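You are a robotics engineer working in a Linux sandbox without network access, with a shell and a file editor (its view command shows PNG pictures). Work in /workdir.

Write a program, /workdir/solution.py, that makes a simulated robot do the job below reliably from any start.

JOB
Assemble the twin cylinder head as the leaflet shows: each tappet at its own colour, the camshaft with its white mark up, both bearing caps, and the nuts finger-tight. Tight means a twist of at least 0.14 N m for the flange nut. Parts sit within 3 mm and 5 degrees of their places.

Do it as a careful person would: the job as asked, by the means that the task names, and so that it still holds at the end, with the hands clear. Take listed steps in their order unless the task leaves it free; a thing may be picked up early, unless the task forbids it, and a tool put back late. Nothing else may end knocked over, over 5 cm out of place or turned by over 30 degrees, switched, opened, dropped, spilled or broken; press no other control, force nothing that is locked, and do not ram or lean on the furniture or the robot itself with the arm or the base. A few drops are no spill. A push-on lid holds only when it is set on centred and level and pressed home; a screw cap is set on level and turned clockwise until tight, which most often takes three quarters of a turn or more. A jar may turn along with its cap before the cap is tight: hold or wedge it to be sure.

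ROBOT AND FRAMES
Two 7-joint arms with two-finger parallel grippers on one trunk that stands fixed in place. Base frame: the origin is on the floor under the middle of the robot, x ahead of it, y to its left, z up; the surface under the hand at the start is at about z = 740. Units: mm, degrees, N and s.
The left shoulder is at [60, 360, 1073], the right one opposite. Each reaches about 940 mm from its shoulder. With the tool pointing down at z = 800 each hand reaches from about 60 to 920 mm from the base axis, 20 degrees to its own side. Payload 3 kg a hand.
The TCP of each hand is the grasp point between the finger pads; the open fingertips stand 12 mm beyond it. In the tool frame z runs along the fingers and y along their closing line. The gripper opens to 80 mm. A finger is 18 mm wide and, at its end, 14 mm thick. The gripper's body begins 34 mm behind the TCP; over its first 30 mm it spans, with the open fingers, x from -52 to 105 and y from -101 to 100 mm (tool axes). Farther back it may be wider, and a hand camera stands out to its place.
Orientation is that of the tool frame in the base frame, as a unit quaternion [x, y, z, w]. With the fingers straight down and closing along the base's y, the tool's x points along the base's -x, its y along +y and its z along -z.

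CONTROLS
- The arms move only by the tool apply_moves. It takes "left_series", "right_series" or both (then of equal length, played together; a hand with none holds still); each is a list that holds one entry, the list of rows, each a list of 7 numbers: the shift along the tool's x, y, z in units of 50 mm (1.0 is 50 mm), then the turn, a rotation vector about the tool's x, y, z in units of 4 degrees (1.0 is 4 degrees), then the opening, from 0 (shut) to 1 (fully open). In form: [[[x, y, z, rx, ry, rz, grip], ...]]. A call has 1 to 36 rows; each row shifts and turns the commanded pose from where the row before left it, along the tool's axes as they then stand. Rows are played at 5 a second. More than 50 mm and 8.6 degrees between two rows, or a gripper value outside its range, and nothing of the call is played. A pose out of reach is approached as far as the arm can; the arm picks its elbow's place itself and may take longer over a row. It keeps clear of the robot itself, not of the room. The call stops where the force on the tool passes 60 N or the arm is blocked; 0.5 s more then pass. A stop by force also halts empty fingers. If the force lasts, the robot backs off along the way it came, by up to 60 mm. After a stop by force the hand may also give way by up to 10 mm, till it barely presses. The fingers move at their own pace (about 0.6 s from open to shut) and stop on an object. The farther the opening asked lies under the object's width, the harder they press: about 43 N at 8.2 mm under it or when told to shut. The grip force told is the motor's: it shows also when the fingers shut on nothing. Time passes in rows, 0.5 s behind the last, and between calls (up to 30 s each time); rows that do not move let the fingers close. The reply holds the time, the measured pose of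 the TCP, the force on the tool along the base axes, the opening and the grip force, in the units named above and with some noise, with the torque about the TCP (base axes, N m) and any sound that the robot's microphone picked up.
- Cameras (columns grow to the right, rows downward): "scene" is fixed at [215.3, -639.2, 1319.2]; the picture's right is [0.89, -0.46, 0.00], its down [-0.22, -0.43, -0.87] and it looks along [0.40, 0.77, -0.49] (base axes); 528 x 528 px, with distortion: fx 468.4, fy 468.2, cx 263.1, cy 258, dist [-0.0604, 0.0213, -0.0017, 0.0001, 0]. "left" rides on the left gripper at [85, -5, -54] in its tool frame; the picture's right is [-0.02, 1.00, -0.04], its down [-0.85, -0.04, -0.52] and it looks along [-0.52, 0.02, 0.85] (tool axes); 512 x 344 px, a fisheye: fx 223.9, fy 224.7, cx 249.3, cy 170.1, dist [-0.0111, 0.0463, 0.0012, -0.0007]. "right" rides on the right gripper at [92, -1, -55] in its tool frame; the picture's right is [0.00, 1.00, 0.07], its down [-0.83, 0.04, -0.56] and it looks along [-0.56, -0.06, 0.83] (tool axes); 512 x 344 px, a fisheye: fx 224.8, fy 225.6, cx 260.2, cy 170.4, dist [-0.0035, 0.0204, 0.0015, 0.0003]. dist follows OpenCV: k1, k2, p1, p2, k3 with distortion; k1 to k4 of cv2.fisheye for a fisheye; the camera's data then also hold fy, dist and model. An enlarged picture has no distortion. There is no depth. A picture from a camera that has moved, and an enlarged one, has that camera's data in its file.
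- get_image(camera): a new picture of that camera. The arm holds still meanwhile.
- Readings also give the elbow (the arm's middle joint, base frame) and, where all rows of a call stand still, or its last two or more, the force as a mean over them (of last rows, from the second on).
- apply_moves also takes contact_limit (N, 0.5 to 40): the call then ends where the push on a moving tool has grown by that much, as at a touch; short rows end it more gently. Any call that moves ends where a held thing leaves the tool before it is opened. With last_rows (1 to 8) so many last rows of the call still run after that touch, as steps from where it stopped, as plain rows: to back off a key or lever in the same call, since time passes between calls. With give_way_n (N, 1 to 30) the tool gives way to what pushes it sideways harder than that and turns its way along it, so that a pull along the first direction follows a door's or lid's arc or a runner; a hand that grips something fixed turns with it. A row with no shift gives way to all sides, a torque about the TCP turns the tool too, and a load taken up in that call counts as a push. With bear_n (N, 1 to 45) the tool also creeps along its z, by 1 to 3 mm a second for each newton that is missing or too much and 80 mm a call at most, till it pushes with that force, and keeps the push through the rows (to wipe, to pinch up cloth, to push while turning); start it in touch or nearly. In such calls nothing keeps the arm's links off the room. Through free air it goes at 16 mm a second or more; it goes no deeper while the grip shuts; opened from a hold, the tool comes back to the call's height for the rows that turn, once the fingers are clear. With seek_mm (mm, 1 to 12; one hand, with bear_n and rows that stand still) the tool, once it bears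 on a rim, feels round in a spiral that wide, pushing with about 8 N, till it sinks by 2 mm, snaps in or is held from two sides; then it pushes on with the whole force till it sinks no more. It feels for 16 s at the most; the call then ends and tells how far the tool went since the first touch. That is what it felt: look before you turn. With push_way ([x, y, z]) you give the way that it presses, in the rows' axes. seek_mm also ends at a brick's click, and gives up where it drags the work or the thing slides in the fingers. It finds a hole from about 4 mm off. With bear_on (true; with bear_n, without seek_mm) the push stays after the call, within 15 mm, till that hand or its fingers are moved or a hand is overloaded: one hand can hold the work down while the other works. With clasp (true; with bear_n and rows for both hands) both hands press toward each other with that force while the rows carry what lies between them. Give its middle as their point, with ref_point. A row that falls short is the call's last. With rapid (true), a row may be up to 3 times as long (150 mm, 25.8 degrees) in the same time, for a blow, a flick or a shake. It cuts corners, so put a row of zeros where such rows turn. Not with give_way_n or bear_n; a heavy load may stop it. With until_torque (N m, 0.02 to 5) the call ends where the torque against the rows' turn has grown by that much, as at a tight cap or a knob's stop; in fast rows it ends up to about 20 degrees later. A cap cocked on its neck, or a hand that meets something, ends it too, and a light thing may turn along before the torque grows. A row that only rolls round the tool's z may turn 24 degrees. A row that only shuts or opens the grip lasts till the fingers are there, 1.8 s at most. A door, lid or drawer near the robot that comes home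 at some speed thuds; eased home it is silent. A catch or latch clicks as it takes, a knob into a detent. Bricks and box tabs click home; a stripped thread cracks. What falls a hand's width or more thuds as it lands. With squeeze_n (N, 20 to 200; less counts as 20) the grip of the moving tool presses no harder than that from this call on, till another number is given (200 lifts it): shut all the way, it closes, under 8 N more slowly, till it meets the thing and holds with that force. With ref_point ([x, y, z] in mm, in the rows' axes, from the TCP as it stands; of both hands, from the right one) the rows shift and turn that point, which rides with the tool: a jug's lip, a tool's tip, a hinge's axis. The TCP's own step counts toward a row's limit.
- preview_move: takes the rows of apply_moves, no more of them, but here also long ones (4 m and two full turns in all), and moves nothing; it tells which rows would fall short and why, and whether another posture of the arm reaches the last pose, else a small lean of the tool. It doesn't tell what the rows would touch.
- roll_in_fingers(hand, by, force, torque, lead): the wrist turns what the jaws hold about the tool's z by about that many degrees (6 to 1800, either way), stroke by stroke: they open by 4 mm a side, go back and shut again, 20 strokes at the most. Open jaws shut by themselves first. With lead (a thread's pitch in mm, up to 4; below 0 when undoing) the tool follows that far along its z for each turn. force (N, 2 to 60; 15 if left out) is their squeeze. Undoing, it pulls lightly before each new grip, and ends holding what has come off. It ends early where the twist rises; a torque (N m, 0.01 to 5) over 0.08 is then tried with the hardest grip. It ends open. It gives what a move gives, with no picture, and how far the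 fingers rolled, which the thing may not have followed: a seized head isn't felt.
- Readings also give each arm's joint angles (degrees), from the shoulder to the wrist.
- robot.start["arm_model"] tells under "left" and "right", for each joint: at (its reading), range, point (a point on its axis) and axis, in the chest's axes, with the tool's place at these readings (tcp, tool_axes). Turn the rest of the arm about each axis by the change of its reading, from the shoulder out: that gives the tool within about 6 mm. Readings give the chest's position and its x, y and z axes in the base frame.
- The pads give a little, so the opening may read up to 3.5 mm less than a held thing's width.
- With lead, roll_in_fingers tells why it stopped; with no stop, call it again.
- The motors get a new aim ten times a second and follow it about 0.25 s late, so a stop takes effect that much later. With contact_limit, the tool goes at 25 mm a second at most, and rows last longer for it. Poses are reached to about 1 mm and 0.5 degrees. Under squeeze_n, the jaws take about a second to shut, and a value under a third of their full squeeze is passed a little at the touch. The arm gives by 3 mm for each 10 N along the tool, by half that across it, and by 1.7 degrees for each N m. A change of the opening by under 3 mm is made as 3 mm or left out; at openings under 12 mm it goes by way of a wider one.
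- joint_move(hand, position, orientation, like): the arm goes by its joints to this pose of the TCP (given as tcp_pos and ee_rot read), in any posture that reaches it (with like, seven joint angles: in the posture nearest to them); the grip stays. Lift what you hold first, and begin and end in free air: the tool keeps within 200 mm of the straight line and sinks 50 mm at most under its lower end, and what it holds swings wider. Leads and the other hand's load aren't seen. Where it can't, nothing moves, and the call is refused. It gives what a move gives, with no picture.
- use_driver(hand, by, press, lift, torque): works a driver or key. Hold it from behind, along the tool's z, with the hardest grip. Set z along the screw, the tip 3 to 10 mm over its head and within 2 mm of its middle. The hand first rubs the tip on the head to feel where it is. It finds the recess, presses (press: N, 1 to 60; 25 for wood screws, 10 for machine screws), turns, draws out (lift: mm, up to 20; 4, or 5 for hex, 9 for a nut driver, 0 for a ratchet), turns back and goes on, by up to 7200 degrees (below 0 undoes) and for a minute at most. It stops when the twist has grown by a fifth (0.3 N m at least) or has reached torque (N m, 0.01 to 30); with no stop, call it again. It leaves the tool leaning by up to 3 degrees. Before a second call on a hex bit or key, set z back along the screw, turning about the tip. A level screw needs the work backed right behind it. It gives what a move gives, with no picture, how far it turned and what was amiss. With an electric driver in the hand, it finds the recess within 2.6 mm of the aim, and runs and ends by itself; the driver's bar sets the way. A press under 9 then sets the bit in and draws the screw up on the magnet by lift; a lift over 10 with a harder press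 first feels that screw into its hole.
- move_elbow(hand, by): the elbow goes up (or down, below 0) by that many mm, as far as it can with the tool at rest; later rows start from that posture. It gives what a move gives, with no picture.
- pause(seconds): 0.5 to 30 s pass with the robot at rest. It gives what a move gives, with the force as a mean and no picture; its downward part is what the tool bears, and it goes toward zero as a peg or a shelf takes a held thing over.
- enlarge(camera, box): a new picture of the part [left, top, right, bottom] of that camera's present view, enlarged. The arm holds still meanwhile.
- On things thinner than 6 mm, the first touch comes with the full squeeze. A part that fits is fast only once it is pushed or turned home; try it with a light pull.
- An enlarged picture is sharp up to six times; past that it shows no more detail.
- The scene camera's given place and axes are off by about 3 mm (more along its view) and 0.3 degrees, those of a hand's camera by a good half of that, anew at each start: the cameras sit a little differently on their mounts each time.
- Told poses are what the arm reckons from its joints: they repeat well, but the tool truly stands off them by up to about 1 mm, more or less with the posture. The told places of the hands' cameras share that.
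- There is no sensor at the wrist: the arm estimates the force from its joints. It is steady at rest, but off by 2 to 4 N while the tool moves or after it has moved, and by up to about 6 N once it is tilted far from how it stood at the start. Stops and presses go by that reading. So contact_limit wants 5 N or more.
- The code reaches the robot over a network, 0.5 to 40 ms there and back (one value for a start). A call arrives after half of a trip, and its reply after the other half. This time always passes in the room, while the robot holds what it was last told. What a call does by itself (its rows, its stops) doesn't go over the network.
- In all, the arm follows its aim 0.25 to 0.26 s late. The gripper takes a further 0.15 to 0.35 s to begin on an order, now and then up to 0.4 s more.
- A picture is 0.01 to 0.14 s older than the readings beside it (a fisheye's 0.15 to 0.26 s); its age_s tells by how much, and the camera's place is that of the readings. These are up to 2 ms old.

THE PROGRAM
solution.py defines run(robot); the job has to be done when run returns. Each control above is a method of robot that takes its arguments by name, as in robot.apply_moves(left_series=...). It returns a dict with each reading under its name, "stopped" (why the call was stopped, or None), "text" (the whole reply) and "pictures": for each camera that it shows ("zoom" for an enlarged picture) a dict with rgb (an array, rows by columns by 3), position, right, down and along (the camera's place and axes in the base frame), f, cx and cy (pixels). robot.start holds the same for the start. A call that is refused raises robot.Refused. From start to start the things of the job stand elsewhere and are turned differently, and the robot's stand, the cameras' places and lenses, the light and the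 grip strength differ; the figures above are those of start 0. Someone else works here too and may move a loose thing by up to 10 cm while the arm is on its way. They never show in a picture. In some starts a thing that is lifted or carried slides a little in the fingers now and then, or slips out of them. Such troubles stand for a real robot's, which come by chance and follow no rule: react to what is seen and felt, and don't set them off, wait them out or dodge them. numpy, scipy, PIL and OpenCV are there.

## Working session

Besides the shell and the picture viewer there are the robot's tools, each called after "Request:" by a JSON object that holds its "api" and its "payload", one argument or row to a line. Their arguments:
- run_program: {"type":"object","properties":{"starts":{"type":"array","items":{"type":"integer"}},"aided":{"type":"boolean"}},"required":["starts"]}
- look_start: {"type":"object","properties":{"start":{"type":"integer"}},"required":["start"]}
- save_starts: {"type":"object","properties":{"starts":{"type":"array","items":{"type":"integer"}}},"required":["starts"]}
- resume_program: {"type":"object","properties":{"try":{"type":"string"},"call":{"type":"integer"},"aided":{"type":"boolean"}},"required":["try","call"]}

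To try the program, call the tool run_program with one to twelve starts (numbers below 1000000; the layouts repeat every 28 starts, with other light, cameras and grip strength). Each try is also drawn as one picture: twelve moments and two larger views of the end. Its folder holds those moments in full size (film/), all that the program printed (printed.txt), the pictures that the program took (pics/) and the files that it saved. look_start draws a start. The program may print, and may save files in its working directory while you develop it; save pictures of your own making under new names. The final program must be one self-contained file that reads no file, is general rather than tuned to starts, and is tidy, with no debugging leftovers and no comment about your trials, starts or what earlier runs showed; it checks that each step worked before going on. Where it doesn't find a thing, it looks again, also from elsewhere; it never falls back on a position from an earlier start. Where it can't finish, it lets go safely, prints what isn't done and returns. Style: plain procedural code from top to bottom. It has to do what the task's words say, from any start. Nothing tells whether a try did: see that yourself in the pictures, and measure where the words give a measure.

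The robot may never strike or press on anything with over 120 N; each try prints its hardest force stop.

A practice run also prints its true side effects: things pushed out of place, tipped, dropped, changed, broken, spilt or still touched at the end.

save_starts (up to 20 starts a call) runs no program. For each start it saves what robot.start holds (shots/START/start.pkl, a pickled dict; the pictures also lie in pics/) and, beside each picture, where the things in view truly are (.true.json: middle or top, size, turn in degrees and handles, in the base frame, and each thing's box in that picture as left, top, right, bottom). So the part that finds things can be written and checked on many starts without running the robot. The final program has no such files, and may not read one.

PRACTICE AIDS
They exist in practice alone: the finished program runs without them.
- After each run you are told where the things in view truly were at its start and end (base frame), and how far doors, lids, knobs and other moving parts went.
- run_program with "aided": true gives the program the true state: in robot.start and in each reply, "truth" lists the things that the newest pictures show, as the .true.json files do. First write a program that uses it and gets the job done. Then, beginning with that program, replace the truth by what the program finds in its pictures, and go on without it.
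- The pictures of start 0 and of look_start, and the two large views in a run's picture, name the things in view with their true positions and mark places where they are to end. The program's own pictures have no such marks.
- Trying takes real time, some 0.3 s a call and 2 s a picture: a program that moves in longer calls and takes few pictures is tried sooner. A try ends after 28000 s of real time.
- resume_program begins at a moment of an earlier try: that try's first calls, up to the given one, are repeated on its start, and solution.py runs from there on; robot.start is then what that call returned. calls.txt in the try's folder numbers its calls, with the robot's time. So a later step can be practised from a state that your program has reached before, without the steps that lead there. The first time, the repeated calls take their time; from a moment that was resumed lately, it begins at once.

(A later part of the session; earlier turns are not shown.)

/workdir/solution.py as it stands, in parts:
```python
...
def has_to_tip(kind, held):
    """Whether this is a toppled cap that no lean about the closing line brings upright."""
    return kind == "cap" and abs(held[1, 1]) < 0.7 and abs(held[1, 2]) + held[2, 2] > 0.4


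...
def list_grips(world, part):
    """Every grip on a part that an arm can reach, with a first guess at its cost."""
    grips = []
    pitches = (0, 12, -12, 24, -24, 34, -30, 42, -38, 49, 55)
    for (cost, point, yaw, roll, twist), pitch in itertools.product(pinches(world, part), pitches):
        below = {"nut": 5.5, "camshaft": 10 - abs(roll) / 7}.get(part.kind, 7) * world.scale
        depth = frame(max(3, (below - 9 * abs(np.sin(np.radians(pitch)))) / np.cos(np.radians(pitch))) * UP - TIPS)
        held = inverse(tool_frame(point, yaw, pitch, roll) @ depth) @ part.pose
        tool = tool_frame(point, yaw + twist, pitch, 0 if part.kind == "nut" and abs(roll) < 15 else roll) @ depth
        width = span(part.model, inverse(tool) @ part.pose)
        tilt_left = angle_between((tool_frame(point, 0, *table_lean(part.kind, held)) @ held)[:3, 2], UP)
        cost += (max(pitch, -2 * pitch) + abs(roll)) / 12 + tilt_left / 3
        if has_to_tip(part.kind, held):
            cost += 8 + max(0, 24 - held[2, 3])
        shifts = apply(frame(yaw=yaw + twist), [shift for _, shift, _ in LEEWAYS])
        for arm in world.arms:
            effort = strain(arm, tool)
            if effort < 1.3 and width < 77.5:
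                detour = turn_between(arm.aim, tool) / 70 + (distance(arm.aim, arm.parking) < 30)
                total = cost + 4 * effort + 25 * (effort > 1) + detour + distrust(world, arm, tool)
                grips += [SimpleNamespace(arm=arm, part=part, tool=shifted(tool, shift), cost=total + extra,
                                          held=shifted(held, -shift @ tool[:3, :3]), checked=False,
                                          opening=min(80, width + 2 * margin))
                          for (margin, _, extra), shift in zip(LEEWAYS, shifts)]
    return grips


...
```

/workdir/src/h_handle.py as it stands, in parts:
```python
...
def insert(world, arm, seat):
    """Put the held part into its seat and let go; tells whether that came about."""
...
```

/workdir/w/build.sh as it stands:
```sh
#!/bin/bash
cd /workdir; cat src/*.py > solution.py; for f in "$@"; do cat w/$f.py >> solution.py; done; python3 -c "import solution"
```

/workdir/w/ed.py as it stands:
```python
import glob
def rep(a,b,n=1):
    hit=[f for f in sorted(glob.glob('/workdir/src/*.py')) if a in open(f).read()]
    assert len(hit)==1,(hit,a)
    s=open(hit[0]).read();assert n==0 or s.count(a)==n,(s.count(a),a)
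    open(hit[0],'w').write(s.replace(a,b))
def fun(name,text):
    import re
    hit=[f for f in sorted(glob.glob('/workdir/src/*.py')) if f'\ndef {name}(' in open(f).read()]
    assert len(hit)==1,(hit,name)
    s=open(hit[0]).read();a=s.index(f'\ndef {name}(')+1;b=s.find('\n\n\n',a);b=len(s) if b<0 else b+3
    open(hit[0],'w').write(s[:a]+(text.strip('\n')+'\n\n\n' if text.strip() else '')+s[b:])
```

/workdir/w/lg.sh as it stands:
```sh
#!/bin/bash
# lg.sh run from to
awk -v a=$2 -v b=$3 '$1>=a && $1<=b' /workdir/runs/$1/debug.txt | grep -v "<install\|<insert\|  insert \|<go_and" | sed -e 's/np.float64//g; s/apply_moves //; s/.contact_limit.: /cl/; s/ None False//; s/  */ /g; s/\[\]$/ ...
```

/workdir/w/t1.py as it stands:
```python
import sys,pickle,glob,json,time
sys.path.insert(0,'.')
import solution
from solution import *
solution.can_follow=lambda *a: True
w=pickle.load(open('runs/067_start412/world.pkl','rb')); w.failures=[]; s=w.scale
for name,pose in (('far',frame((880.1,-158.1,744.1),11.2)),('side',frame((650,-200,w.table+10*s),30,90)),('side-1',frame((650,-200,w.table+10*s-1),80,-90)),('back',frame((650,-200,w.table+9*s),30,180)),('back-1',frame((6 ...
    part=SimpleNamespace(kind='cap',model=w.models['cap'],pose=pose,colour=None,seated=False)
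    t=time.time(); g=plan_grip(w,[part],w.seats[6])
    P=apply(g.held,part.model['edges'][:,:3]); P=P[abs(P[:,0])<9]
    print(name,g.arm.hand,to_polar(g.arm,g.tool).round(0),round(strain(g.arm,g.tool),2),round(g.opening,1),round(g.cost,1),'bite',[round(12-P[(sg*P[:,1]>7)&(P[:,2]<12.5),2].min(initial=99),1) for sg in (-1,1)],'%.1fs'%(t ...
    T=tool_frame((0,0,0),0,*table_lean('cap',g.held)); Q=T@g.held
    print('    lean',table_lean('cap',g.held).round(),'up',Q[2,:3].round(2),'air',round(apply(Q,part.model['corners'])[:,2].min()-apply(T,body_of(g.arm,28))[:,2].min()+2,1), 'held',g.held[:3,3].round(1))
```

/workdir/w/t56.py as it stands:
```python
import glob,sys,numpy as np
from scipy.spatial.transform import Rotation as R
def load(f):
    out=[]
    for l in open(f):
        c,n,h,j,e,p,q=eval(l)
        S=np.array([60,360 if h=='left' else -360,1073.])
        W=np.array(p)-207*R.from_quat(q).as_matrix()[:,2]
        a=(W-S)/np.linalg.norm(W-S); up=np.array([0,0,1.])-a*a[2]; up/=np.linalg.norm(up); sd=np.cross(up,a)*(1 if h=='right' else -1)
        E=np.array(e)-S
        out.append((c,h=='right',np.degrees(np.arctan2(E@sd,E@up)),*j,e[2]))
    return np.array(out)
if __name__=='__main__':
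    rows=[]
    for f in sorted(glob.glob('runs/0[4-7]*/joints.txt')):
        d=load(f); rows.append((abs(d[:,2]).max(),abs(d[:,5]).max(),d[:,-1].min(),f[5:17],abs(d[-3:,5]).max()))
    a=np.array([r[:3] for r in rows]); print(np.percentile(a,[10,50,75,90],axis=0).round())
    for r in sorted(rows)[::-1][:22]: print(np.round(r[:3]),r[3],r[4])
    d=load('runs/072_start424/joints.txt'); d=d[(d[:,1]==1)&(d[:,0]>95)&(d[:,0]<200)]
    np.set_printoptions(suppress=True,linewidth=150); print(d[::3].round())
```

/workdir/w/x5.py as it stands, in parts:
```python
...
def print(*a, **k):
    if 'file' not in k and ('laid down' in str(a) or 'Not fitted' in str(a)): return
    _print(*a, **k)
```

Request:
{"api": "run_program", "payload": {
  "starts": [424,397,399,418],
  "aided": true
}}

```text
start 424: the program ran to its end; ended at 682 s after 331 calls; force stops 0; side effects: none; picture: runs/073_start424/film.png
truly, at the start (base frame, mm): red tappet middle [446.0, 315.0, 748.0], turned -48.0 degrees; yellow tappet middle [399.0, 47.0, 748.0], turned 115.0 degrees; green tappet middle [511.0, 170.0, 748.0], turned -72.0 degrees; blue tappet middle [440.0, 173.0, 748.0], turned 15.0 degrees; camshaft middle [338.0, -19.0, 769.0], turned -95.0 degrees; bearing cap middle [648.0, -156.0, 744.0], turned -168.0 degrees; bearing cap middle [578.0, -307.0, 744.0], turned 167.0 degrees; flange nut middle [413.0, -253.0, 742.0], turned 57.0 degrees; flange nut middle [430.0, -299.0, 742.0], turned 140.0 degrees; flange nut middle [331.0, -304.0, 742.0], turned 34.0 degrees; flange nut middle [482.0, -327.0, 742.0], turned 178.0 degrees; leaflet middle [808.0, -228.0, 869.0], turned -102.0 degrees
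truly, at the end (base frame, mm): red tappet middle [446.0, 315.0, 748.0], turned -48.0 degrees; yellow tappet middle [399.0, 47.0, 748.0], turned 115.0 degrees; green tappet middle [511.0, 170.0, 748.0], turned -72.0 degrees; blue tappet middle [440.0, 173.0, 748.0], turned 15.0 degrees; camshaft middle [338.0, -19.0, 769.0], turned -95.0 degrees; bearing cap middle [648.0, -156.0, 744.0], turned -168.0 degrees; bearing cap middle [695.0, 174.0, 744.0], turned 18.0 degrees; flange nut middle [413.0, -253.0, 742.0], turned 57.0 degrees; flange nut middle [430.0, -299.0, 742.0], turned 140.0 degrees; flange nut middle [331.0, -304.0, 742.0], turned 34.0 degrees; flange nut middle [482.0, -327.0, 742.0], turned 178.0 degrees
0 | 180T 90T 90T 180T 90T 0 | 0 | 0 | 180T 90T 180T 90T 0 | Stopped: enough
Not fitted: red tappet, yellow tappet, green tappet, blue tappet, camshaft, cap, cap, nut, nut, nut, nut
TRUE tap4 322.0/0 cam1 198.0/0 cap2 245.5/0 nut4 258.1/0
real 739 cpu 136 travel@267

start 397: the program ran to its end; ended at 676 s after 361 calls; force stops 0; side effects: none; picture: runs/073_start397/film.png
truly, at the start (base frame, mm): red tappet middle [500.0, 197.0, 745.0], turned -166.0 degrees; yellow tappet middle [624.0, 120.0, 745.0], turned -79.0 degrees; green tappet middle [570.0, 198.0, 745.0], turned 159.0 degrees; blue tappet middle [379.0, 214.0, 745.0], turned 101.0 degrees; camshaft middle [399.0, -58.0, 767.0], turned -97.0 degrees; bearing cap middle [574.0, -330.0, 741.0], turned 150.0 degrees; bearing cap middle [495.0, -452.0, 741.0], turned -35.0 degrees; flange nut middle [433.0, -193.0, 739.0], turned 155.0 degrees; flange nut middle [309.0, -325.0, 739.0], turned 114.0 degrees; flange nut middle [330.0, -246.0, 739.0],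 turned -23.0 degrees; flange nut middle [379.0, -264.0, 739.0], turned 177.0 degrees; leaflet middle [848.0, -157.0, 874.0], turned -83.0 degrees
truly, at the end (base frame, mm): red tappet middle [500.0, 197.0, 745.0], turned -166.0 degrees; yellow tappet middle [624.0, 120.0, 745.0], turned -79.0 degrees; green tappet middle [570.0, 198.0, 745.0], turned 159.0 degrees; blue tappet middle [379.0, 214.0, 745.0], turned 101.0 degrees; camshaft middle [399.0, -58.0, 767.0], turned -97.0 degrees; bearing cap middle [574.0, -330.0, 741.0], turned 150.0 degrees; bearing cap middle [441.0, 286.0, 741.0], turned 102.0 degrees; flange nut middle [432.0, -193.0, 739.0], turned 154.0 degrees; flange nut middle [309.0, -325.0, 739.0], turned 114.0 degrees; flange nut middle [330.0, -246.0, 739.0], turned -23.0 degrees; flange nut middle [375.0, -262.0, 739.0], turned -178.0 degrees
0 | 180T 90T 0 | 180T 90T 0 | 180T 180T 180T 90T 0 | 90T 90T 0 | Stopped: enough
Not fitted: red tappet, yellow tappet, green tappet, blue tappet, camshaft, cap, cap, nut, nut, nut, nut
TRUE tap4 423.5/0 cam1 199.6/0 cap2 338.9/0 nut4 298.2/0
real 718 cpu 126 travel@144

start 399: the program ran to its end; ended at 821 s after 433 calls; force stops 0; side effects: none; picture: runs/073_start399/film.png
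truly, at the start (base frame, mm): red tappet middle [747.0, 303.0, 744.0], turned -12.0 degrees; yellow tappet middle [664.0, 363.0, 744.0], turned -150.0 degrees; green tappet middle [587.0, 248.0, 744.0], turned 165.0 degrees; blue tappet middle [520.0, 221.0, 744.0], turned -64.0 degrees; camshaft middle [544.0, 23.0, 766.0], turned -95.0 degrees; bearing cap middle [782.0, -264.0, 740.0], turned 121.0 degrees; bearing cap middle [528.0, -358.0, 740.0], turned 116.0 degrees; flange nut middle [498.0, -235.0, 738.0], turned 77.0 degrees; flange nut middle [609.0, -405.0, 738.0], turned 87.0 degrees; flange nut middle [671.0, -278.0, 738.0], turned 99.0 degrees; flange nut middle [622.0, -340.0, 738.0], turned 107.0 degrees
truly, at the end (base frame, mm): red tappet middle [747.0, 303.0, 744.0], turned -12.0 degrees; yellow tappet middle [664.0, 363.0, 744.0], turned -150.0 degrees; green tappet middle [587.0, 248.0, 744.0], turned 165.0 degrees; blue tappet middle [520.0, 221.0, 744.0], turned -64.0 degrees; camshaft middle [544.0, 23.0, 766.0], turned -95.0 degrees; bearing cap middle [783.0, -264.0, 740.0], turned 121.0 degrees; bearing cap middle [509.0, -328.0, 740.0], turned -98.0 degrees; flange nut middle [498.0, -235.0, 738.0], turned 77.0 degrees; flange nut middle [608.0, -415.0, 738.0], turned 78.0 degrees; flange nut middle [740.0, -291.0, 738.0], turned 179.0 degrees; flange nut middle [625.0, -357.0, 738.0], turned 79.0 degrees
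0 | A cap does not show where it was seen before.
x 90T 0 | 90T 0 | 90T 0 | 90T 0 | 90T 90T 90T 0 | 90T 0 | 0 | 180T 90T 0 | Stopped: enough
Not fitted: red tappet, yellow tappet, green tappet, blue tappet, camshaft, cap, cap, nut, nut, nut, nut
TRUE tap4 365.4/0 cam1 201.4/0 cap2 322.7/0 nut4 347.3/0
real 861 cpu 130 pick@78 travel@314

start 418: the program ran to its end; ended at 1796 s after 1002 calls; force stops 0; side effects: ch cap1 on the floor; picture: runs/073_start418/film.png
truly, at the start (base frame, mm): red tappet middle [588.0, 270.0, 756.0], turned -3.0 degrees; yellow tappet middle [713.0, 272.0, 756.0], turned 24.0 degrees; green tappet middle [548.0, 143.0, 756.0], turned -101.0 degrees; blue tappet middle [733.0, 141.0, 756.0], turned 176.0 degrees; camshaft middle [538.0, -51.0, 765.0], turned -68.0 degrees; bearing cap middle [709.0, -277.0, 751.0], turned 64.0 degrees; bearing cap middle [560.0, -330.0, 751.0], turned -139.0 degrees; flange nut middle [590.0, -260.0, 749.0], turned -51.0 degrees; flange nut middle [501.0, -491.0, 749.0], turned 152.0 degrees; flange nut middle [495.0, -274.0, 749.0], turned 132.0 degrees; flange nut middle [588.0, -395.0, 749.0], turned 171.0 degrees
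truly, at the end (base frame, mm): red tappet middle [588.0, 270.0, 756.0], turned -3.0 degrees; yellow tappet middle [713.0, 272.0, 756.0], turned 24.0 degrees; green tappet middle [548.0, 143.0, 756.0], turned -101.0 degrees; blue tappet middle [733.0, 141.0, 756.0], turned 176.0 degrees; camshaft middle [538.0, -51.0, 765.0], turned -68.0 degrees; bearing cap middle [709.0, -277.0, 751.0], turned 64.0 degrees; bearing cap middle [492.0, -252.0, 11.0], turned 94.0 degrees; flange nut middle [590.0, -260.0, 749.0], turned -51.0 degrees; flange nut middle [501.0, -491.0, 749.0], turned 152.0 degrees; flange nut middle [495.0, -274.0, 749.0], turned 132.0 degrees; flange nut middle [588.0, -395.0, 749.0], turned 171.0 degrees
0 | 90T 0 | 0 | x x x x x Stopped: a cap is nowhere to be seen or cannot be gripped where it lies
Not fitted: red tappet, yellow tappet, green tappet, blue tappet, camshaft, cap, cap, nut, nut, nut, nut
TRUE tap4 323.5/0 cam1 193.6/54 cap2 890.1/180 nut4 392.7/0
real 2069 cpu 782 pick@214 pick@248 pick@283 pick@317 pick@559
```

```bash
cd /workdir && grep -c blocked runs/073*/debug.txt; python3 - <<'E'
import sys; sys.path.insert(0,'w')
from t56 import *
np.set_printoptions(suppress=True,linewidth=170)
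for f in sorted(glob.glob('runs/073*/joints.txt')):
    L=[eval(l) for l in open(f)]; d=load(f)
    print(f[5:17],abs(d[:,2]).max().round(),abs(d[:,5]).max(), [(int(d[i-1,2]),int(d[i,2]),int(d[i,5])) for i in range(len(L)) if L[i][1]=='move_elbow'][:14])
E
w/lg.sh 073_start418 125 180 170 | grep -v "look_again\|travel\| pick (\|survey\|go_and\|measure_held\|<pick" | sed 's/({cap P/(/; s/False None}) seat//' | head -30; grep heard runs/073_start418/debug.txt; grep "move_elbow" runs/073_start418/debug.txt | head -2 | cut -c1-260; w/lg.sh 073_start424 267 267 300;  w/lg.sh 073_start397 144 144 300; w/lg.sh 073_start399 314 314 300
```

```text
runs/073_start397/debug.txt:0
runs/073_start399/debug.txt:0
runs/073_start418/debug.txt:0
runs/073_start424/debug.txt:1
073_start397 84.0 152.7 [(9, 9, 35), (-35, -7, 29), (9, 9, 51), (-10, -10, 50), (-10, -1, 12), (-43, -40, 39), (-12, -5, 79), (-36, -15, 25), (-37, -7, 31), (10, 10, 54), (-11, -5, 34), (5, 5, 35), (-17, -13, 31), (2, 2, 46)]
073_start399 100.0 163.4 [(-37, -21, 25), (-16, 0, 6), (-70, -3, 15), (-16, -12, 43), (-19, -2, 5), (85, 76, -66), (59, 10, -24), (58, 35, -32), (42, 16, -36), (25, 15, -29), (17, 12, -30), (-78, -5, 22), (30, 2, 163), (20, 7, 161)]
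073_start418 50.0 72.8 [(-35, -22, 31), (49, 1, -23), (-1, -1, -40), (7, 7, -39), (7, 7, -40), (-2, -2, -37), (15, 8, -22), (-18, -11, 24), (-27, -19, 26), (-10, -10, 37), (-27, -12, 26), (-28, -6, 8), (-30, -14, 19), (16, 8, -25)]
073_start424 82.0 89.9 [(-15, -8, 21), (-28, -14, 26), (-81, -11, 42), (52, 8, 34), (-24, -5, 15), (12, 6, 20), (-55, -37, 31), (-68, -12, 27), (-73, -5, 18), (25, 13, -31), (48, 6, -20), (-58, -13, 36), (46, 15, -35), (18, 13, -26)]
 125 216 shut 21.4 30.4
 126 216 refit cap 0.72 (([-1.23,-0.02,-0.65]),([0.01,0.19,0.04]))
 129 224 * heard : thud, thud
 131 229 * pause {'seconds': 2} [447.3, -341.9, 845.0] F [2.3, -0.7, 1.0] gap 80.0 
 131 229 forget {cap P([ 446.8 -343.1 748.8] y151.7 t0.3) False None} -> None 
 131 229 FORCED DROP cap
 135 233 identify [ 538.62 -151.74 738.26] 30 -> None [1.6s]
 136 233 identify [ 508.88 -280.48 738.26] 30 -> None [1.3s]
 137 233 identify [ 602.18 -268.86 738.26] 30 -> None [1.3s]
 141 240 identify [ 540.12 -145.97 738.26] 30 -> None [1.3s]
 142 240 identify [ 755.58 -297.8 738.26] 30 -> None [1.4s]
 143 240 identify [ 511.58 -279.33 738.26] 30 -> None [1.1s]
 144 240 identify [ 591. -128.09 738.26] 30 -> None [1.5s]
 145 240 identify [ 605.92 -264.45 738.26] 30 -> None [1.1s]
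 146 240 identify [ 602.37 -399.26 738.26] 30 -> None [1.4s]
 146 240 search_head 
 154 266 <search_head -> None 
 159 276 identify [566.72 -48.48 738.26] 30 -> None [1.3s]
 160 276 identify [ 539.88 -152.71 738.26] 30 -> None [1.3s]
 161 276 identify [555.78 -8.79 738.26] 30 -> None [1.3s]
 162 276 identify [ 507.78 -277.64 738.26] 30 -> None [1.3s]
 165 287 * move_elbow {'hand': 'right', 'by': 300} [663.9, -446.1, 1074.3] F [2.2, 0.0, -0.2] gap 80.0 
 167 287 identify [ 753.42 -300.43 738.26] 30 -> None [1.3s]
 168 287 identify [ 512.92 -283.59 738.26] 30 -> None [1.3s]
 169 287 identify [ 605.84 -267.62 738.26] 30 -> None [1.4s]
 173 296 identify [ 755.62 -299.35 738.26] 30 -> None [1.6s]
 174 296 identify [ 609.03 -267.2 738.26] 30 -> None [1.2s]
 175 296 identify [ 602.5 -402.76 738.26] 30 -> None [1.4s]
 179 308 identify [ 543.59 -144.93 738.26] 30 -> None [1.3s]
 180 308 identify [571.54 132.82 738.26] 30 -> None [1.4s]
 129   224    * heard : thud, thud
  28    38          * move_elbow {'hand': 'right', 'by': 300} [743.3, 45.1, 1077.2] F [1.6, -0.1, -0.6] gap 80.0 []
  90   156        * move_elbow {'hand': 'right', 'by': 300} [459.6, -350.8, 833.3] F [3.3, -3.8, -3.4] gap 19.3 []
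 267 544 * {} [615.0, 255.2, 753.2] F [2.4, -2.2, -2.0] gap 18.3 ['stops so far: 1', 'stopped in row 1 (left hand): the arm was blocked; the commanded pose is now the measured one']
 267 544 travel left P([610. 250. 827.4] y-60.0 t124.4) -> False 
 144 257 ! short right [-3.2 4.6 -1.7] 5.6 [-66.3, 58.0, 47.3, 121.6, -162.6, -32.9, 4.1] 
 144 257 travel right P([ 460. -320. 823.7] y120.0 t126.3) -> False 
 314 602 ! short right [ 27.4 7.6 -20.33] 75.6 [-21.4, 29.1, 20.9, 152.6, 1.5, -32.3, -72.3] 
 314 602 travel right P([ 520. -350. 826.5] y120.0 t124.6) -> False 
```

```bash
cd /workdir && cat > w/t58.py <<'E'
import sys,re
for r in sys.argv[1:]:
    L=open(f'runs/{r}/debug.txt').read().split('\n'); print(r)
    for i,l in enumerate(L):
        if '<set_down' in l:
            g=[x for x in L[:i] if 'plan_grip' in x][-1].split('->')[1]
            c=[x for x in L[:i] if "contact_limit': 8" in x][-1]
            f=L[i-1].split('forget')[1].split('False')[0]
            nx=next((x for x in L[i:] if ' pick (' in x),'P(').split('P(')[1].split('False')[0]
            h=any('heard' in x for x in L[i-6:i])
            print(re.sub(' +',' ',f"{l.split()[0]} {g.split('P')[0]} {g.split('] ')[1].split(' [')[0]} | {c.split('}')[1].split('gap')[0]} |{f} -> {nx} {'thud' if h else ''}"))
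E
python3 w/t58.py 073_start424 073_start397 073_start399 072_start412
```

```text
073_start424
99 right y-23.2 t138.0) w39.8 c61.0 | [369.9, 249.6, 794.0] F [-2.7, -1.2, 4.6] | {cap P([386.3 236.5 768.7] y-155.6 t92.5) -> 
120 left y-59.6 t156.0) w28.4 c49.1 | [370.0, 250.0, 792.7] F [-0.5, -0.4, -2.4] | {cap P([378.2 237.3 773. ] y-116.8 t52.8) -> 
140 left y-2.6 t146.0) w28.5 c46.3 | [370.0, 250.1, 792.1] F [0.9, 1.7, -1.0] | {cap P([355.5 256.2 771.4] y41.4 t53.4) -> 
160 left y-82.1 t146.0) w30.5 c59.4 | [610.7, 250.4, 791.5] F [-2.4, -3.7, -2.7] | {cap P([626.3 244. 770.6] y-72.4 t98.3) -> 
181 left y-167.7 t131.0) w28.4 c42.8 | [609.3, 249.7, 794.4] F [-1.2, -2.8, -1.2] | {cap P([620.8 236.4 772.4] y60.1 t53.2) -> 
253 left y65.3 t131.0) w30.5 c55.1 | [610.2, 250.2, 790.5] F [1.0, -4.4, -1.8] | {cap P([611.1 269.5 768.7] y29.8 t89.5) -> 
273 left y-68.0 t146.0) w28.4 c45.3 | [639.7, 220.6, 792.4] F [-1.3, -4.8, -1.7] | {cap P([655.7 218. 771.3] y-71.2 t53.4) -> 
292 left y49.2 t138.0) w30.5 c55.8 | [669.8, 190.2, 790.5] F [0.0, -4.9, -2.3] | {cap P([678.5 173.9 768.9] y174.8 t92.4) -> 
311 left y97.4 t131.0) w28.4 c46.0 | [670.5, 189.8, 794.0] F [0.2, -6.7, -1.1] | {cap P([683.6 178.3 772.1] y29.7 t53.0) -> 
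073_start397
87 right y2.0 t131.0) w31.3 c55.1 | [399.4, -381.0, 788.7] F [-0.8, -1.0, -0.9] | {cap P([ 389.9 -363.8 766.1] y59.8 t89.8) -> 
106 right y-31.1 t138.0) w29.2 c43.1 | [429.9, -380.2, 791.7] F [0.9, -1.2, -1.5] | {cap P([ 418.6 -367.7 770.3] y64.9 t53.0) -> 
156 right y-38.4 t131.0) w31.3 c55.1 | [460.8, -439.9, 788.8] F [-1.3, -0.2, -1.5] | {cap P([ 477.6 -429.3 766.4] y-90.0 t89.7) -> 
177 right y7.6 t138.0) w29.2 c43.0 | [429.7, -379.6, 791.8] F [-2.0, -0.2, 0.4] | {cap P([ 417.5 -367.2 769.7] y65.5 t53.0) -> 
218 left y-140.0 t138.0) w31.3 c57.2 | [460.3, 309.9, 789.3] F [1.4, -1.6, 3.8] | {cap P([443.5 319.9 766.6] y-154.3 t92.0) -> 
236 left y-51.6 t146.0) w31.3 c56.7 | [459.8, 310.2, 789.1] F [3.4, -0.8, 3.3] | {cap P([443.2 303.6 767. ] y72.5 t98.4) -> 
256 left y-7.7 t146.0) w31.3 c57.3 | [460.2, 310.3, 789.9] F [2.4, 0.4, 3.0] | {cap P([448.7 295.9 767.2] y101.9 t98.8) -> 
276 left y25.2 t131.0) w29.2 c42.8 | [459.7, 310.1, 793.1] F [3.0, -0.7, 2.7] | {cap P([447.6 296.5 770.1] y120.1 t53.3) -> 
316 left y7.8 t146.0) w29.2 c46.5 | [459.8, 310.4, 791.1] F [3.3, 1.5, 1.6] | {cap P([473.2 300.3 769.3] y-102.0 t52.8) -> 
339 left y5.6 t138.0) w29.2 c46.1 | [459.9, 310.4, 793.0] F [2.3, 0.8, 1.9] | {cap P([447.7 298.3 770.6] y114.7 t53.4) -> 
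073_start399
95 right y56.3 t138.0) w29.5 c42.7 | [519.8, -320.1, 792.5] F [-0.5, -0.6, -1.2] | {cap P([ 502.7 -315.7 769.7] y94.4 t53.1) -> 
131 right y61.8 t138.0) w29.5 c42.7 | [520.1, -349.8, 791.2] F [-0.8, -0.8, -2.8] | {cap P([ 508.5 -336.4 769.1] y65.0 t53.1) -> 
167 right y171.8 t138.0) w29.5 c44.9 | [519.2, -350.2, 791.6] F [-0.1, -0.3, -2.1] | {cap P([ 531.4 -337.2 769.2] y115.0 t53.1) -> 
204 right y132.0 t138.0) w29.5 c42.7 | [579.4, -259.8, 791.9] F [0.1, 0.0, -1.6] | {cap P([ 562.3 -264.3 769.5] y-55.2 t52.9) -> 
239 right y-53.9 t138.0) w29.5 c42.7 | [580.4, -259.8, 792.8] F [2.3, -0.2, -2.0] | {cap P([ 592.9 -247.1 769.8] y-24.3 t53.3) -> 
261 right y65.3 t146.0) w29.6 c46.2 | [580.7, -260.0, 790.7] F [1.7, 1.1, -1.3] | {cap P([ 582.3 -276.7 768.7] y161.5 t53.2) -> 
281 right y-106.4 t138.0) w29.5 c46.1 | [580.5, -260.3, 791.7] F [3.1, 0.4, -0.9] | {cap P([ 585.7 -243.8 769.8] y-175.4 t53.0) -> 
323 right y-101.6 t138.0) w29.6 c46.3 | [489.6, -349.9, 791.0] F [-1.7, -0.7, -3.7] | {cap P([ 502.1 -337.6 768.5] y114.0 t53.1) -> 
387 right y163.4 t131.0) w31.7 c55.1 | [520.7, -350.0, 788.3] F [-2.0, -4.0, -2.1] | {cap P([ 503.1 -359.9 765.2] y-30.2 t89.8) -> 
408 right y58.3 t138.0) w29.5 c42.7 | [520.2, -349.1, 791.1] F [1.5, -0.5, -2.9] | {cap P([ 507.9 -336.7 768.7] y64.4 t53.1) -> 
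072_start412
87 right y110.3 t138.0) w29.3 c42.9 | [640.1, -200.3, 795.9] F [3.4, -0.4, -0.1] | {cap P([ 623.2 -195.8 773.1] y-85.0 t53.3) -> 
138 right y172.8 t146.0) w31.4 c56.9 | [699.9, -80.2, 793.1] F [1.6, 0.1, 0.8] | {cap P([711.8 -65.6 769.9] y103.8 t97.8) -> 
156 right y-168.5 t138.0) w31.4 c55.8 | [699.6, -79.8, 792.9] F [-0.7, 0.8, 0.9] | {cap P([716.5 -69.8 769.6] y153.3 t91.7) -> 
174 right y60.0 t150.0) w29.3 c48.5 | [699.9, -79.2, 797.2] F [-0.5, 0.7, -1.3] | {cap P([712.4 -67.8 776. ] y159.5 t53.2) -> 
213 left y-172.9 t138.0) w31.4 c55.3 | [670.4, -49.9, 792.5] F [-0.7, -2.7, 0.3] | {cap P([679.4 -66.8 769.8] y-3.6 t91.5) -> 
234 right y-88.2 t131.0) w29.3 c46.0 | [699.9, -79.8, 797.1] F [-0.4, -0.1, -0.3] | {cap P([713.4 -67.4 773.9] y-30.0 t52.9) -> 
271 left y-146.8 t138.0) w29.3 c45.6 | [700.2, -80.3, 795.2] F [0.2, -1.6, 1.6] | {cap P([716.9 -85.8 773. ] y94.2 t53.2) -> 
307 left y139.8 t138.0) w31.4 c57.5 | [669.6, -50.6, 793.1] F [-1.1, -1.4, 1.2] | {cap P([679.6 -67.8 770. ] y-2.9 t91.2) -> 
327 right y-88.7 t131.0) w29.3 c46.0 | [700.1, -79.7, 796.1] F [-0.2, 0.5, 0.2] | {cap P([713.5 -67.7 773.4] y-30.0 t53.0) -> 
```

```bash
cd /workdir && python3 - <<'E'
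import sys; sys.path.insert(0,'w')
from ed import *
rep('''        if has_to_tip(part.kind, held):
            cost += 8 + max(0, 24 - held[2, 3])
''','''        if has_to_tip(part.kind, held):  # it should stick straight out from the fingertips
            cost += 25 - 20 * abs(held[2, 1]) + max(0, 24 - held[2, 3])
''')
E
w/build.sh; python3 w/t1.py | cut -c1-100; awk 'length>120' solution.py; cp -r src w/src_074; w/build.sh debug; cat w/endcheck.py | head -30
```

```text
far right [ 14. 841. 756. 142.  34.   0.] 0.99 79.4 18.7 bite [np.float64(14.5), np.float64(14.5)] 0
    lean [34.  0.] up [0. 0. 1.] air -4.4 held [-2.4  0.  12.6]
side right [ 13. 619. 751. -73.  49.   0.] 0.0 29.3 46.8 bite [np.float64(20.2), np.float64(20.1)] 0
    lean [-41.  37.] up [ 0.  -0.8  0.6] air -6.7 held [14.1  0.  25.2]
side-1 right [ 16. 587. 751. 154.  42.   0.] 0.0 29.3 49.9 bite [np.float64(19.4), np.float64(19.3)]
    lean [-45.  37.] up [0.04 0.8  0.6 ] air -4.1 held [15.9  0.  23.3]
back right [ 13. 619. 754. -73.  55.   0.] 0.1 31.4 58.8 bite [np.float64(18.5), np.float64(18.5)] 1
    lean [-35.  37.] up [-0.6 -0.8  0. ] air -6.7 held [ 8.8  0.  29. ]
back-1 right [ 16. 636. 753.  44.  49.   0.] 0.98 37.2 66.5 bite [np.float64(17.9), np.float64(17.9)
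    lean [-41.  37.] up [-0.6 -0.8 -0. ] air -3.0 held [10.8 -0.  28. ]
import sys, glob, json, cv2, numpy as np, importlib.util
spec=importlib.util.spec_from_file_location('S','/workdir/w/final_055.py'); S=importlib.util.module_from_spec(spec); spec.loader.exec_module(S)
# run: camshaft middle, yaw, cap spacing
D=json.load(open('/workdir/w/ends.json'))
ims=[]
for r,(mid,yaw,c1,c2) in D.items():
    if not r.startswith(sys.argv[1]): continue
    f=sorted(glob.glob(f'/workdir/runs/{r}/pics/*_zoom.png'), key=lambda p:int(p.split('/')[-1].split('_')[0]))[-1]
    shot=json.load(open(f[:-4]+'.json')); im=cv2.imread(f); shot['rgb']=im[...,::-1]
    view=S.make_view(shot)
    scale=np.hypot(*np.subtract(c1,c2))/190
    model=S.scaled(S.camshaft_model(),scale)
    pose=S.frame(mid,yaw)@S.frame(-S.SHAFT_MIDDLE*scale)
    pose,score=S.fit(model,pose,[view],(2,2,1,3,0.3,0.5),(4,2,1,1),pose[:3,:3])
    roll=np.degrees(np.arctan2(pose[2,1],pose[2,2]))
    mark=S.find_mark(model,pose@S.frame(roll=-roll),view)
    print(r,'fit roll %.1f'%roll,'mark alone',mark,'score %.2f'%score)
    im=np.clip(255*(cv2.resize(im,(384,384),interpolation=cv2.INTER_AREA)/255.)**0.75,0,255).astype(np.uint8)
    cv2.putText(im,r[9:],(6,22),0,0.8,(0,255,255),2); ims.append(im)
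while len(ims)%4: ims.append(ims[0]*0)
cv2.imwrite('/workdir/w/end0.png',np.vstack([np.hstack(ims[k:k+4]) for k in range(0,len(ims),4)]))
```

Request:
{"api": "run_program", "payload": {
  "starts": [448,449,450,451,452,453,468,474]
}}

```text
start 448: the program ran to its end; ended at 1297 s after 546 calls; force stops 0; side effects: none; picture: runs/074_start448/film.png
truly, at the start (base frame, mm): red tappet middle [542.0, 429.0, 754.0], turned 46.0 degrees; yellow tappet middle [489.0, 509.0, 754.0], turned -53.0 degrees; green tappet middle [624.0, 403.0, 754.0], turned 122.0 degrees; blue tappet middle [566.0, 330.0, 754.0], turned -146.0 degrees; camshaft middle [493.0, 134.0, 775.0], turned -95.0 degrees; bearing cap middle [656.0, -123.0, 750.0], turned -148.0 degrees; bearing cap middle [662.0, -261.0, 750.0], turned 98.0 degrees; flange nut middle [445.0, -126.0, 748.0], turned -157.0 degrees; flange nut middle [449.0, -187.0, 748.0], turned 12.0 degrees; flange nut middle [512.0, -41.0, 748.0], turned 15.0 degrees; flange nut middle [547.0, -198.0, 748.0], turned 101.0 degrees
truly, at the end (base frame, mm): red tappet middle [676.0, 166.0, 835.0], turned -49.0 degrees; yellow tappet middle [673.0, 125.0, 835.0], turned -59.0 degrees; green tappet middle [669.0, 83.0, 835.0], turned 117.0 degrees; blue tappet middle [666.0, 42.0, 835.0], turned -151.0 degrees; camshaft middle [672.0, 119.0, 864.0], turned -95.0 degrees; bearing cap middle [679.0, 203.0, 874.0], turned -94.0 degrees; bearing cap middle [662.0, 5.0, 874.0], turned 86.0 degrees; flange nut middle [709.0, 201.0, 890.0], turned 119.0 degrees; flange nut middle [650.0, 206.0, 890.0], turned -77.0 degrees; flange nut middle [691.0, 3.0, 890.0], turned -76.0 degrees; flange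 nut middle [633.0, 8.0, 890.0], turned 14.0 degrees
The cylinder head is assembled.
real 1391 cpu 102

start 449: the program ran to its end; ended at 1347 s after 562 calls; force stops 0; side effects: none; picture: runs/074_start449/film.png
truly, at the start (base frame, mm): red tappet middle [436.0, 366.0, 745.0], turned 84.0 degrees; yellow tappet middle [673.0, 397.0, 745.0], turned -89.0 degrees; green tappet middle [400.0, 323.0, 745.0], turned -118.0 degrees; blue tappet middle [545.0, 350.0, 745.0], turned 39.0 degrees; camshaft middle [512.0, 112.0, 765.0], turned -79.0 degrees; bearing cap middle [792.0, -85.0, 741.0], turned 174.0 degrees; bearing cap middle [783.0, -209.0, 741.0], turned 175.0 degrees; flange nut middle [612.0, -113.0, 739.0], turned 25.0 degrees; flange nut middle [640.0, -161.0, 739.0], turned -3.0 degrees; flange nut middle [625.0, -81.0, 739.0], turned 162.0 degrees; flange nut middle [687.0, -242.0, 739.0], turned -168.0 degrees
truly, at the end (base frame, mm): red tappet middle [680.0, 191.0, 823.0], turned 5.0 degrees; yellow tappet middle [688.0, 152.0, 823.0], turned -94.0 degrees; green tappet middle [695.0, 113.0, 823.0], turned -121.0 degrees; blue tappet middle [703.0, 74.0, 823.0], turned 5.0 degrees; camshaft middle [689.0, 146.0, 850.0], turned -79.0 degrees; bearing cap middle [709.0, 40.0, 859.0], turned 100.0 degrees; bearing cap middle [674.0, 226.0, 859.0], turned 101.0 degrees; flange nut middle [646.0, 220.0, 875.0], turned 138.0 degrees; flange nut middle [737.0, 45.0, 875.0], turned -86.0 degrees; flange nut middle [701.0, 231.0, 875.0], turned -86.0 degrees; flange nut middle [682.0, 34.0, 875.0], turned -57.0 degrees
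The cylinder head is assembled.
real 1472 cpu 96

start 450: the program ran to its end; ended at 1371 s after 568 calls; force stops 0; side effects: none; picture: runs/074_start450/film.png
truly, at the start (base frame, mm): red tappet middle [608.0, 292.0, 751.0], turned 65.0 degrees; yellow tappet middle [556.0, 342.0, 751.0], turned -142.0 degrees; green tappet middle [447.0, 369.0, 751.0], turned -105.0 degrees; blue tappet middle [532.0, 195.0, 751.0], turned 31.0 degrees; camshaft middle [407.0, 31.0, 758.0], turned 92.0 degrees; bearing cap middle [625.0, -283.0, 747.0], turned -50.0 degrees; bearing cap middle [559.0, -389.0, 747.0], turned -94.0 degrees; flange nut middle [378.0, -185.0, 746.0], turned 95.0 degrees; flange nut middle [392.0, -376.0, 746.0], turned -54.0 degrees; flange nut middle [601.0, -225.0, 746.0], turned -11.0 degrees; flange nut middle [369.0, -248.0, 746.0], turned 164.0 degrees
truly, at the end (base frame, mm): red tappet middle [618.0, 19.0, 825.0], turned -32.0 degrees; yellow tappet middle [614.0, -19.0, 825.0], turned -149.0 degrees; green tappet middle [609.0, -56.0, 825.0], turned -111.0 degrees; blue tappet middle [605.0, -94.0, 825.0], turned 27.0 degrees; camshaft middle [613.0, -25.0, 851.0], turned -96.0 degrees; bearing cap middle [602.0, -127.0, 860.0], turned -97.0 degrees; bearing cap middle [622.0, 51.0, 860.0], turned -97.0 degrees; flange nut middle [648.0, 49.0, 875.0], turned -153.0 degrees; flange nut middle [576.0, -124.0, 875.0], turned 63.0 degrees; flange nut middle [628.0, -130.0, 875.0], turned 109.0 degrees; flange nut middle [595.0, 55.0, 875.0], turned -91.0 degrees
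The cylinder head is assembled.
real 1528 cpu 115

start 451: the program ran to its end; ended at 1466 s after 592 calls; force stops 0; side effects: none; picture: runs/074_start451/film.png
truly, at the start (base frame, mm): red tappet middle [533.0, 418.0, 759.0], turned 35.0 degrees; yellow tappet middle [618.0, 475.0, 759.0], turned 137.0 degrees; green tappet middle [633.0, 417.0, 759.0], turned 78.0 degrees; blue tappet middle [593.0, 548.0, 759.0], turned 109.0 degrees; camshaft middle [550.0, 167.0, 777.0], turned -89.0 degrees; bearing cap middle [697.0, -41.0, 755.0], turned -74.0 degrees; bearing cap middle [571.0, -39.0, 755.0], turned -158.0 degrees; flange nut middle [705.0, -123.0, 753.0], turned -14.0 degrees; flange nut middle [622.0, -178.0, 753.0], turned 26.0 degrees; flange nut middle [619.0, -48.0, 753.0], turned 49.0 degrees; flange nut middle [745.0, -159.0, 753.0], turned 112.0 degrees
truly, at the end (base frame, mm): red tappet middle [729.0, 211.0, 831.0], turned -54.0 degrees; yellow tappet middle [730.0, 174.0, 831.0], turned 136.0 degrees; green tappet middle [730.0, 137.0, 831.0], turned 79.0 degrees; blue tappet middle [730.0, 100.0, 831.0], turned 111.0 degrees; camshaft middle [730.0, 168.0, 856.0], turned -90.0 degrees; bearing cap middle [730.0, 68.0, 865.0], turned -90.0 degrees; bearing cap middle [730.0, 243.0, 865.0], turned -90.0 degrees; flange nut middle [705.0, 67.0, 880.0], turned -31.0 degrees; flange nut middle [703.0, 243.0, 880.0], turned -164.0 degrees; flange nut middle [755.0, 244.0, 880.0], turned -147.0 degrees; flange nut middle [757.0, 67.0, 880.0], turned -73.0 degrees
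A nut has slipped out of the fingers.
The cylinder head is assembled.
real 1570 cpu 129 travel@308 measure_held@308 line_up@308

start 452: the program ran to its end; ended at 1461 s after 546 calls; force stops 0; side effects: none; picture: runs/074_start452/film.png
truly, at the start (base frame, mm): red tappet middle [446.0, 315.0, 748.0], turned -48.0 degrees; yellow tappet middle [399.0, 47.0, 748.0], turned 115.0 degrees; green tappet middle [511.0, 170.0, 748.0], turned -72.0 degrees; blue tappet middle [440.0, 173.0, 748.0], turned 15.0 degrees; camshaft middle [338.0, -19.0, 769.0], turned -95.0 degrees; bearing cap middle [648.0, -156.0, 744.0], turned -168.0 degrees; bearing cap middle [578.0, -307.0, 744.0], turned 167.0 degrees; flange nut middle [413.0, -253.0, 742.0], turned 57.0 degrees; flange nut middle [430.0, -299.0, 742.0], turned 140.0 degrees; flange nut middle [331.0, -304.0, 742.0], turned 34.0 degrees; flange nut middle [482.0, -327.0, 742.0], turned 178.0 degrees; leaflet middle [808.0, -228.0, 869.0], turned -102.0 degrees
truly, at the end (base frame, mm): red tappet middle [522.0, 13.0, 828.0], turned -139.0 degrees; yellow tappet middle [518.0, -28.0, 828.0], turned 110.0 degrees; green tappet middle [515.0, -69.0, 828.0], turned -73.0 degrees; blue tappet middle [512.0, -109.0, 828.0], turned -35.0 degrees; camshaft middle [518.0, -34.0, 856.0], turned -95.0 degrees; bearing cap middle [508.0, -145.0, 865.0], turned -94.0 degrees; bearing cap middle [525.0, 49.0, 865.0], turned 85.0 degrees; flange nut middle [496.0, 51.0, 882.0], turned 88.0 degrees; flange nut middle [480.0, -143.0, 882.0], turned -178.0 degrees; flange nut middle [537.0, -147.0, 882.0], turned 77.0 degrees; flange nut middle [553.0, 46.0, 882.0], turned -153.0 degrees
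The cylinder head is assembled.
real 1576 cpu 107

start 453: the program ran to its end; ended at 1455 s after 570 calls; force stops 0; side effects: none; picture: runs/074_start453/film.png
truly, at the start (base frame, mm): red tappet middle [500.0, 197.0, 745.0], turned -166.0 degrees; yellow tappet middle [624.0, 120.0, 745.0], turned -79.0 degrees; green tappet middle [570.0, 198.0, 745.0], turned 159.0 degrees; blue tappet middle [379.0, 214.0, 745.0], turned 101.0 degrees; camshaft middle [399.0, -58.0, 767.0], turned -97.0 degrees; bearing cap middle [574.0, -330.0, 741.0], turned 150.0 degrees; bearing cap middle [495.0, -452.0, 741.0], turned -35.0 degrees; flange nut middle [433.0, -193.0, 739.0], turned 155.0 degrees; flange nut middle [309.0, -325.0, 739.0], turned 114.0 degrees; flange nut middle [330.0, -246.0, 739.0], turned -23.0 degrees; flange nut middle [379.0, -264.0, 739.0], turned 177.0 degrees; leaflet middle [848.0, -157.0, 874.0], turned -83.0 degrees
truly, at the end (base frame, mm): red tappet middle [584.0, -31.0, 828.0], turned -85.0 degrees; yellow tappet middle [578.0, -74.0, 828.0], turned -71.0 degrees; green tappet middle [573.0, -115.0, 828.0], turned 154.0 degrees; blue tappet middle [568.0, -158.0, 828.0], turned -178.0 degrees; camshaft middle [578.0, -80.0, 857.0], turned -97.0 degrees; bearing cap middle [564.0, -195.0, 867.0], turned 82.0 degrees; bearing cap middle [588.0, 6.0, 867.0], turned -98.0 degrees; flange nut middle [534.0, -191.0, 884.0], turned -38.0 degrees; flange nut middle [593.0, -198.0, 884.0], turned -54.0 degrees; flange nut middle [559.0, 9.0, 884.0], turned 139.0 degrees; flange nut middle [618.0, 2.0, 884.0], turned -26.0 degrees
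The cylinder head is assembled.
real 1618 cpu 101

start 468: the program ran to its end; ended at 1450 s after 548 calls; force stops 0; side effects: none; picture: runs/074_start468/film.png
truly, at the start (base frame, mm): red tappet middle [484.0, 466.0, 749.0], turned 44.0 degrees; yellow tappet middle [599.0, 623.0, 749.0], turned 161.0 degrees; green tappet middle [591.0, 486.0, 749.0], turned 67.0 degrees; blue tappet middle [476.0, 397.0, 749.0], turned -35.0 degrees; camshaft middle [544.0, 202.0, 770.0], turned -85.0 degrees; bearing cap middle [682.0, -61.0, 744.0], turned -59.0 degrees; bearing cap middle [881.0, -159.0, 744.0], turned 11.0 degrees; flange nut middle [583.0, -74.0, 742.0], turned 97.0 degrees; flange nut middle [519.0, -152.0, 742.0], turned 134.0 degrees; flange nut middle [568.0, 38.0, 742.0], turned -103.0 degrees; flange nut middle [552.0, -49.0, 742.0], turned -176.0 degrees
truly, at the end (base frame, mm): red tappet middle [719.0, 268.0, 832.0], turned -43.0 degrees; yellow tappet middle [723.0, 225.0, 832.0], turned 164.0 degrees; green tappet middle [727.0, 182.0, 832.0], turned 68.0 degrees; blue tappet middle [731.0, 140.0, 832.0], turned -27.0 degrees; camshaft middle [723.0, 219.0, 861.0], turned -85.0 degrees; bearing cap middle [716.0, 305.0, 871.0], turned -85.0 degrees; bearing cap middle [733.0, 102.0, 871.0], turned 94.0 degrees; flange nut middle [763.0, 105.0, 888.0], turned 175.0 degrees; flange nut middle [686.0, 302.0, 888.0], turned -141.0 degrees; flange nut middle [704.0, 100.0, 888.0], turned -20.0 degrees; flange nut middle [745.0, 308.0, 888.0], turned -95.0 degrees
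A camshaft has slipped out of the fingers.
The cylinder head is assembled.
real 1598 cpu 104 travel@146 measure_held@146 line_up@146

start 474: the program ran to its end; ended at 1604 s after 655 calls; force stops 0; side effects: none; picture: runs/074_start474/film.png
truly, at the start (base frame, mm): red tappet middle [588.0, 270.0, 756.0], turned -3.0 degrees; yellow tappet middle [713.0, 272.0, 756.0], turned 24.0 degrees; green tappet middle [548.0, 143.0, 756.0], turned -101.0 degrees; blue tappet middle [733.0, 141.0, 756.0], turned 176.0 degrees; camshaft middle [538.0, -51.0, 765.0], turned -69.0 degrees; bearing cap middle [709.0, -277.0, 751.0], turned 64.0 degrees; bearing cap middle [560.0, -330.0, 751.0], turned -139.0 degrees; flange nut middle [590.0, -260.0, 749.0], turned -51.0 degrees; flange nut middle [501.0, -491.0, 749.0], turned 152.0 degrees; flange nut middle [495.0, -274.0, 749.0], turned 132.0 degrees; flange nut middle [588.0, -395.0, 749.0], turned 171.0 degrees
truly, at the end (base frame, mm): red tappet middle [710.0, 1.0, 840.0], turned -101.0 degrees; yellow tappet middle [705.0, -42.0, 840.0], turned 29.0 degrees; green tappet middle [699.0, -84.0, 840.0], turned -62.0 degrees; blue tappet middle [693.0, -127.0, 840.0], turned 168.0 degrees; camshaft middle [704.0, -48.0, 869.0], turned -98.0 degrees; bearing cap middle [688.0, -164.0, 879.0], turned 82.0 degrees; bearing cap middle [716.0, 39.0, 879.0], turned 82.0 degrees; flange nut middle [717.0, -168.0, 896.0], turned -25.0 degrees; flange nut middle [745.0, 34.0, 896.0], turned 79.0 degrees; flange nut middle [686.0, 43.0, 896.0], turned 153.0 degrees; flange nut middle [658.0, -160.0, 896.0], turned -162.0 degrees
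A tappet does not show where it was seen before.
A camshaft was laid down for a new grip.
A camshaft has slipped out of the fingers.
A cap has slipped out of the fingers.
The cylinder head is assembled.
real 1731 cpu 140 look_again@85 pick@85 line_up@156 travel@179 measure_held@179 line_up@179 travel@258 measure_held@258 line_up@258
```

```bash
cd /workdir && python3 - <<'E'
import json
D=json.load(open('w/ends.json'))
D.update({'074_start448':[[672,119,864],-95,[679,203],[662,5]],
'074_start449':[[689,146,850],-79,[709,40],[674,226]],
'074_start450':[[613,-25,851],-96,[602,-127],[622,51]],
'074_start451':[[730,168,856],-90,[730,68],[730,243]],
'074_start452':[[518,-34,856],-95,[508,-145],[525,49]],
'074_start453':[[578,-80,857],-97,[564,-195],[588,6]],
'074_start468':[[723,219,861],-85,[716,305],[733,102]],
'074_start474':[[704,-48,869],-98,[688,-164],[716,39]]})
json.dump(D,open('w/ends.json','w'))
E
python3 w/endcheck.py 074; for f in runs/074*/debug.txt; do echo $f blocked $(grep -c "blocked" $f) short $(grep -c "! short" $f) elbow $(grep -c move_elbow $f) $(grep -o "hardest press[^']*" $f | tail -1); done; diff -r src w/src_074 && echo same
```

```text
074_start448 fit roll 0.5 mark alone 2.0 score 0.41
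074_start449 fit roll 0.6 mark alone 2.0 score 0.41
074_start450 fit roll 0.4 mark alone -1.0 score 0.47
074_start451 fit roll 1.1 mark alone 1.0 score 0.44
074_start452 fit roll 0.1 mark alone -1.0 score 0.47
074_start453 fit roll 0.7 mark alone 0.0 score 0.44
074_start468 fit roll -0.3 mark alone -1.0 score 0.43
074_start474 fit roll 0.0 mark alone -1.0 score 0.40
runs/074_start448/debug.txt blocked 0 short 0 elbow 0
runs/074_start449/debug.txt blocked 0 short 0 elbow 2
runs/074_start450/debug.txt blocked 0 short 0 elbow 0
runs/074_start451/debug.txt blocked 0 short 0 elbow 1
runs/074_start452/debug.txt blocked 0 short 0 elbow 0
runs/074_start453/debug.txt blocked 0 short 0 elbow 1
runs/074_start468/debug.txt blocked 0 short 0 elbow 2
runs/074_start474/debug.txt blocked 0 short 0 elbow 2
same
```

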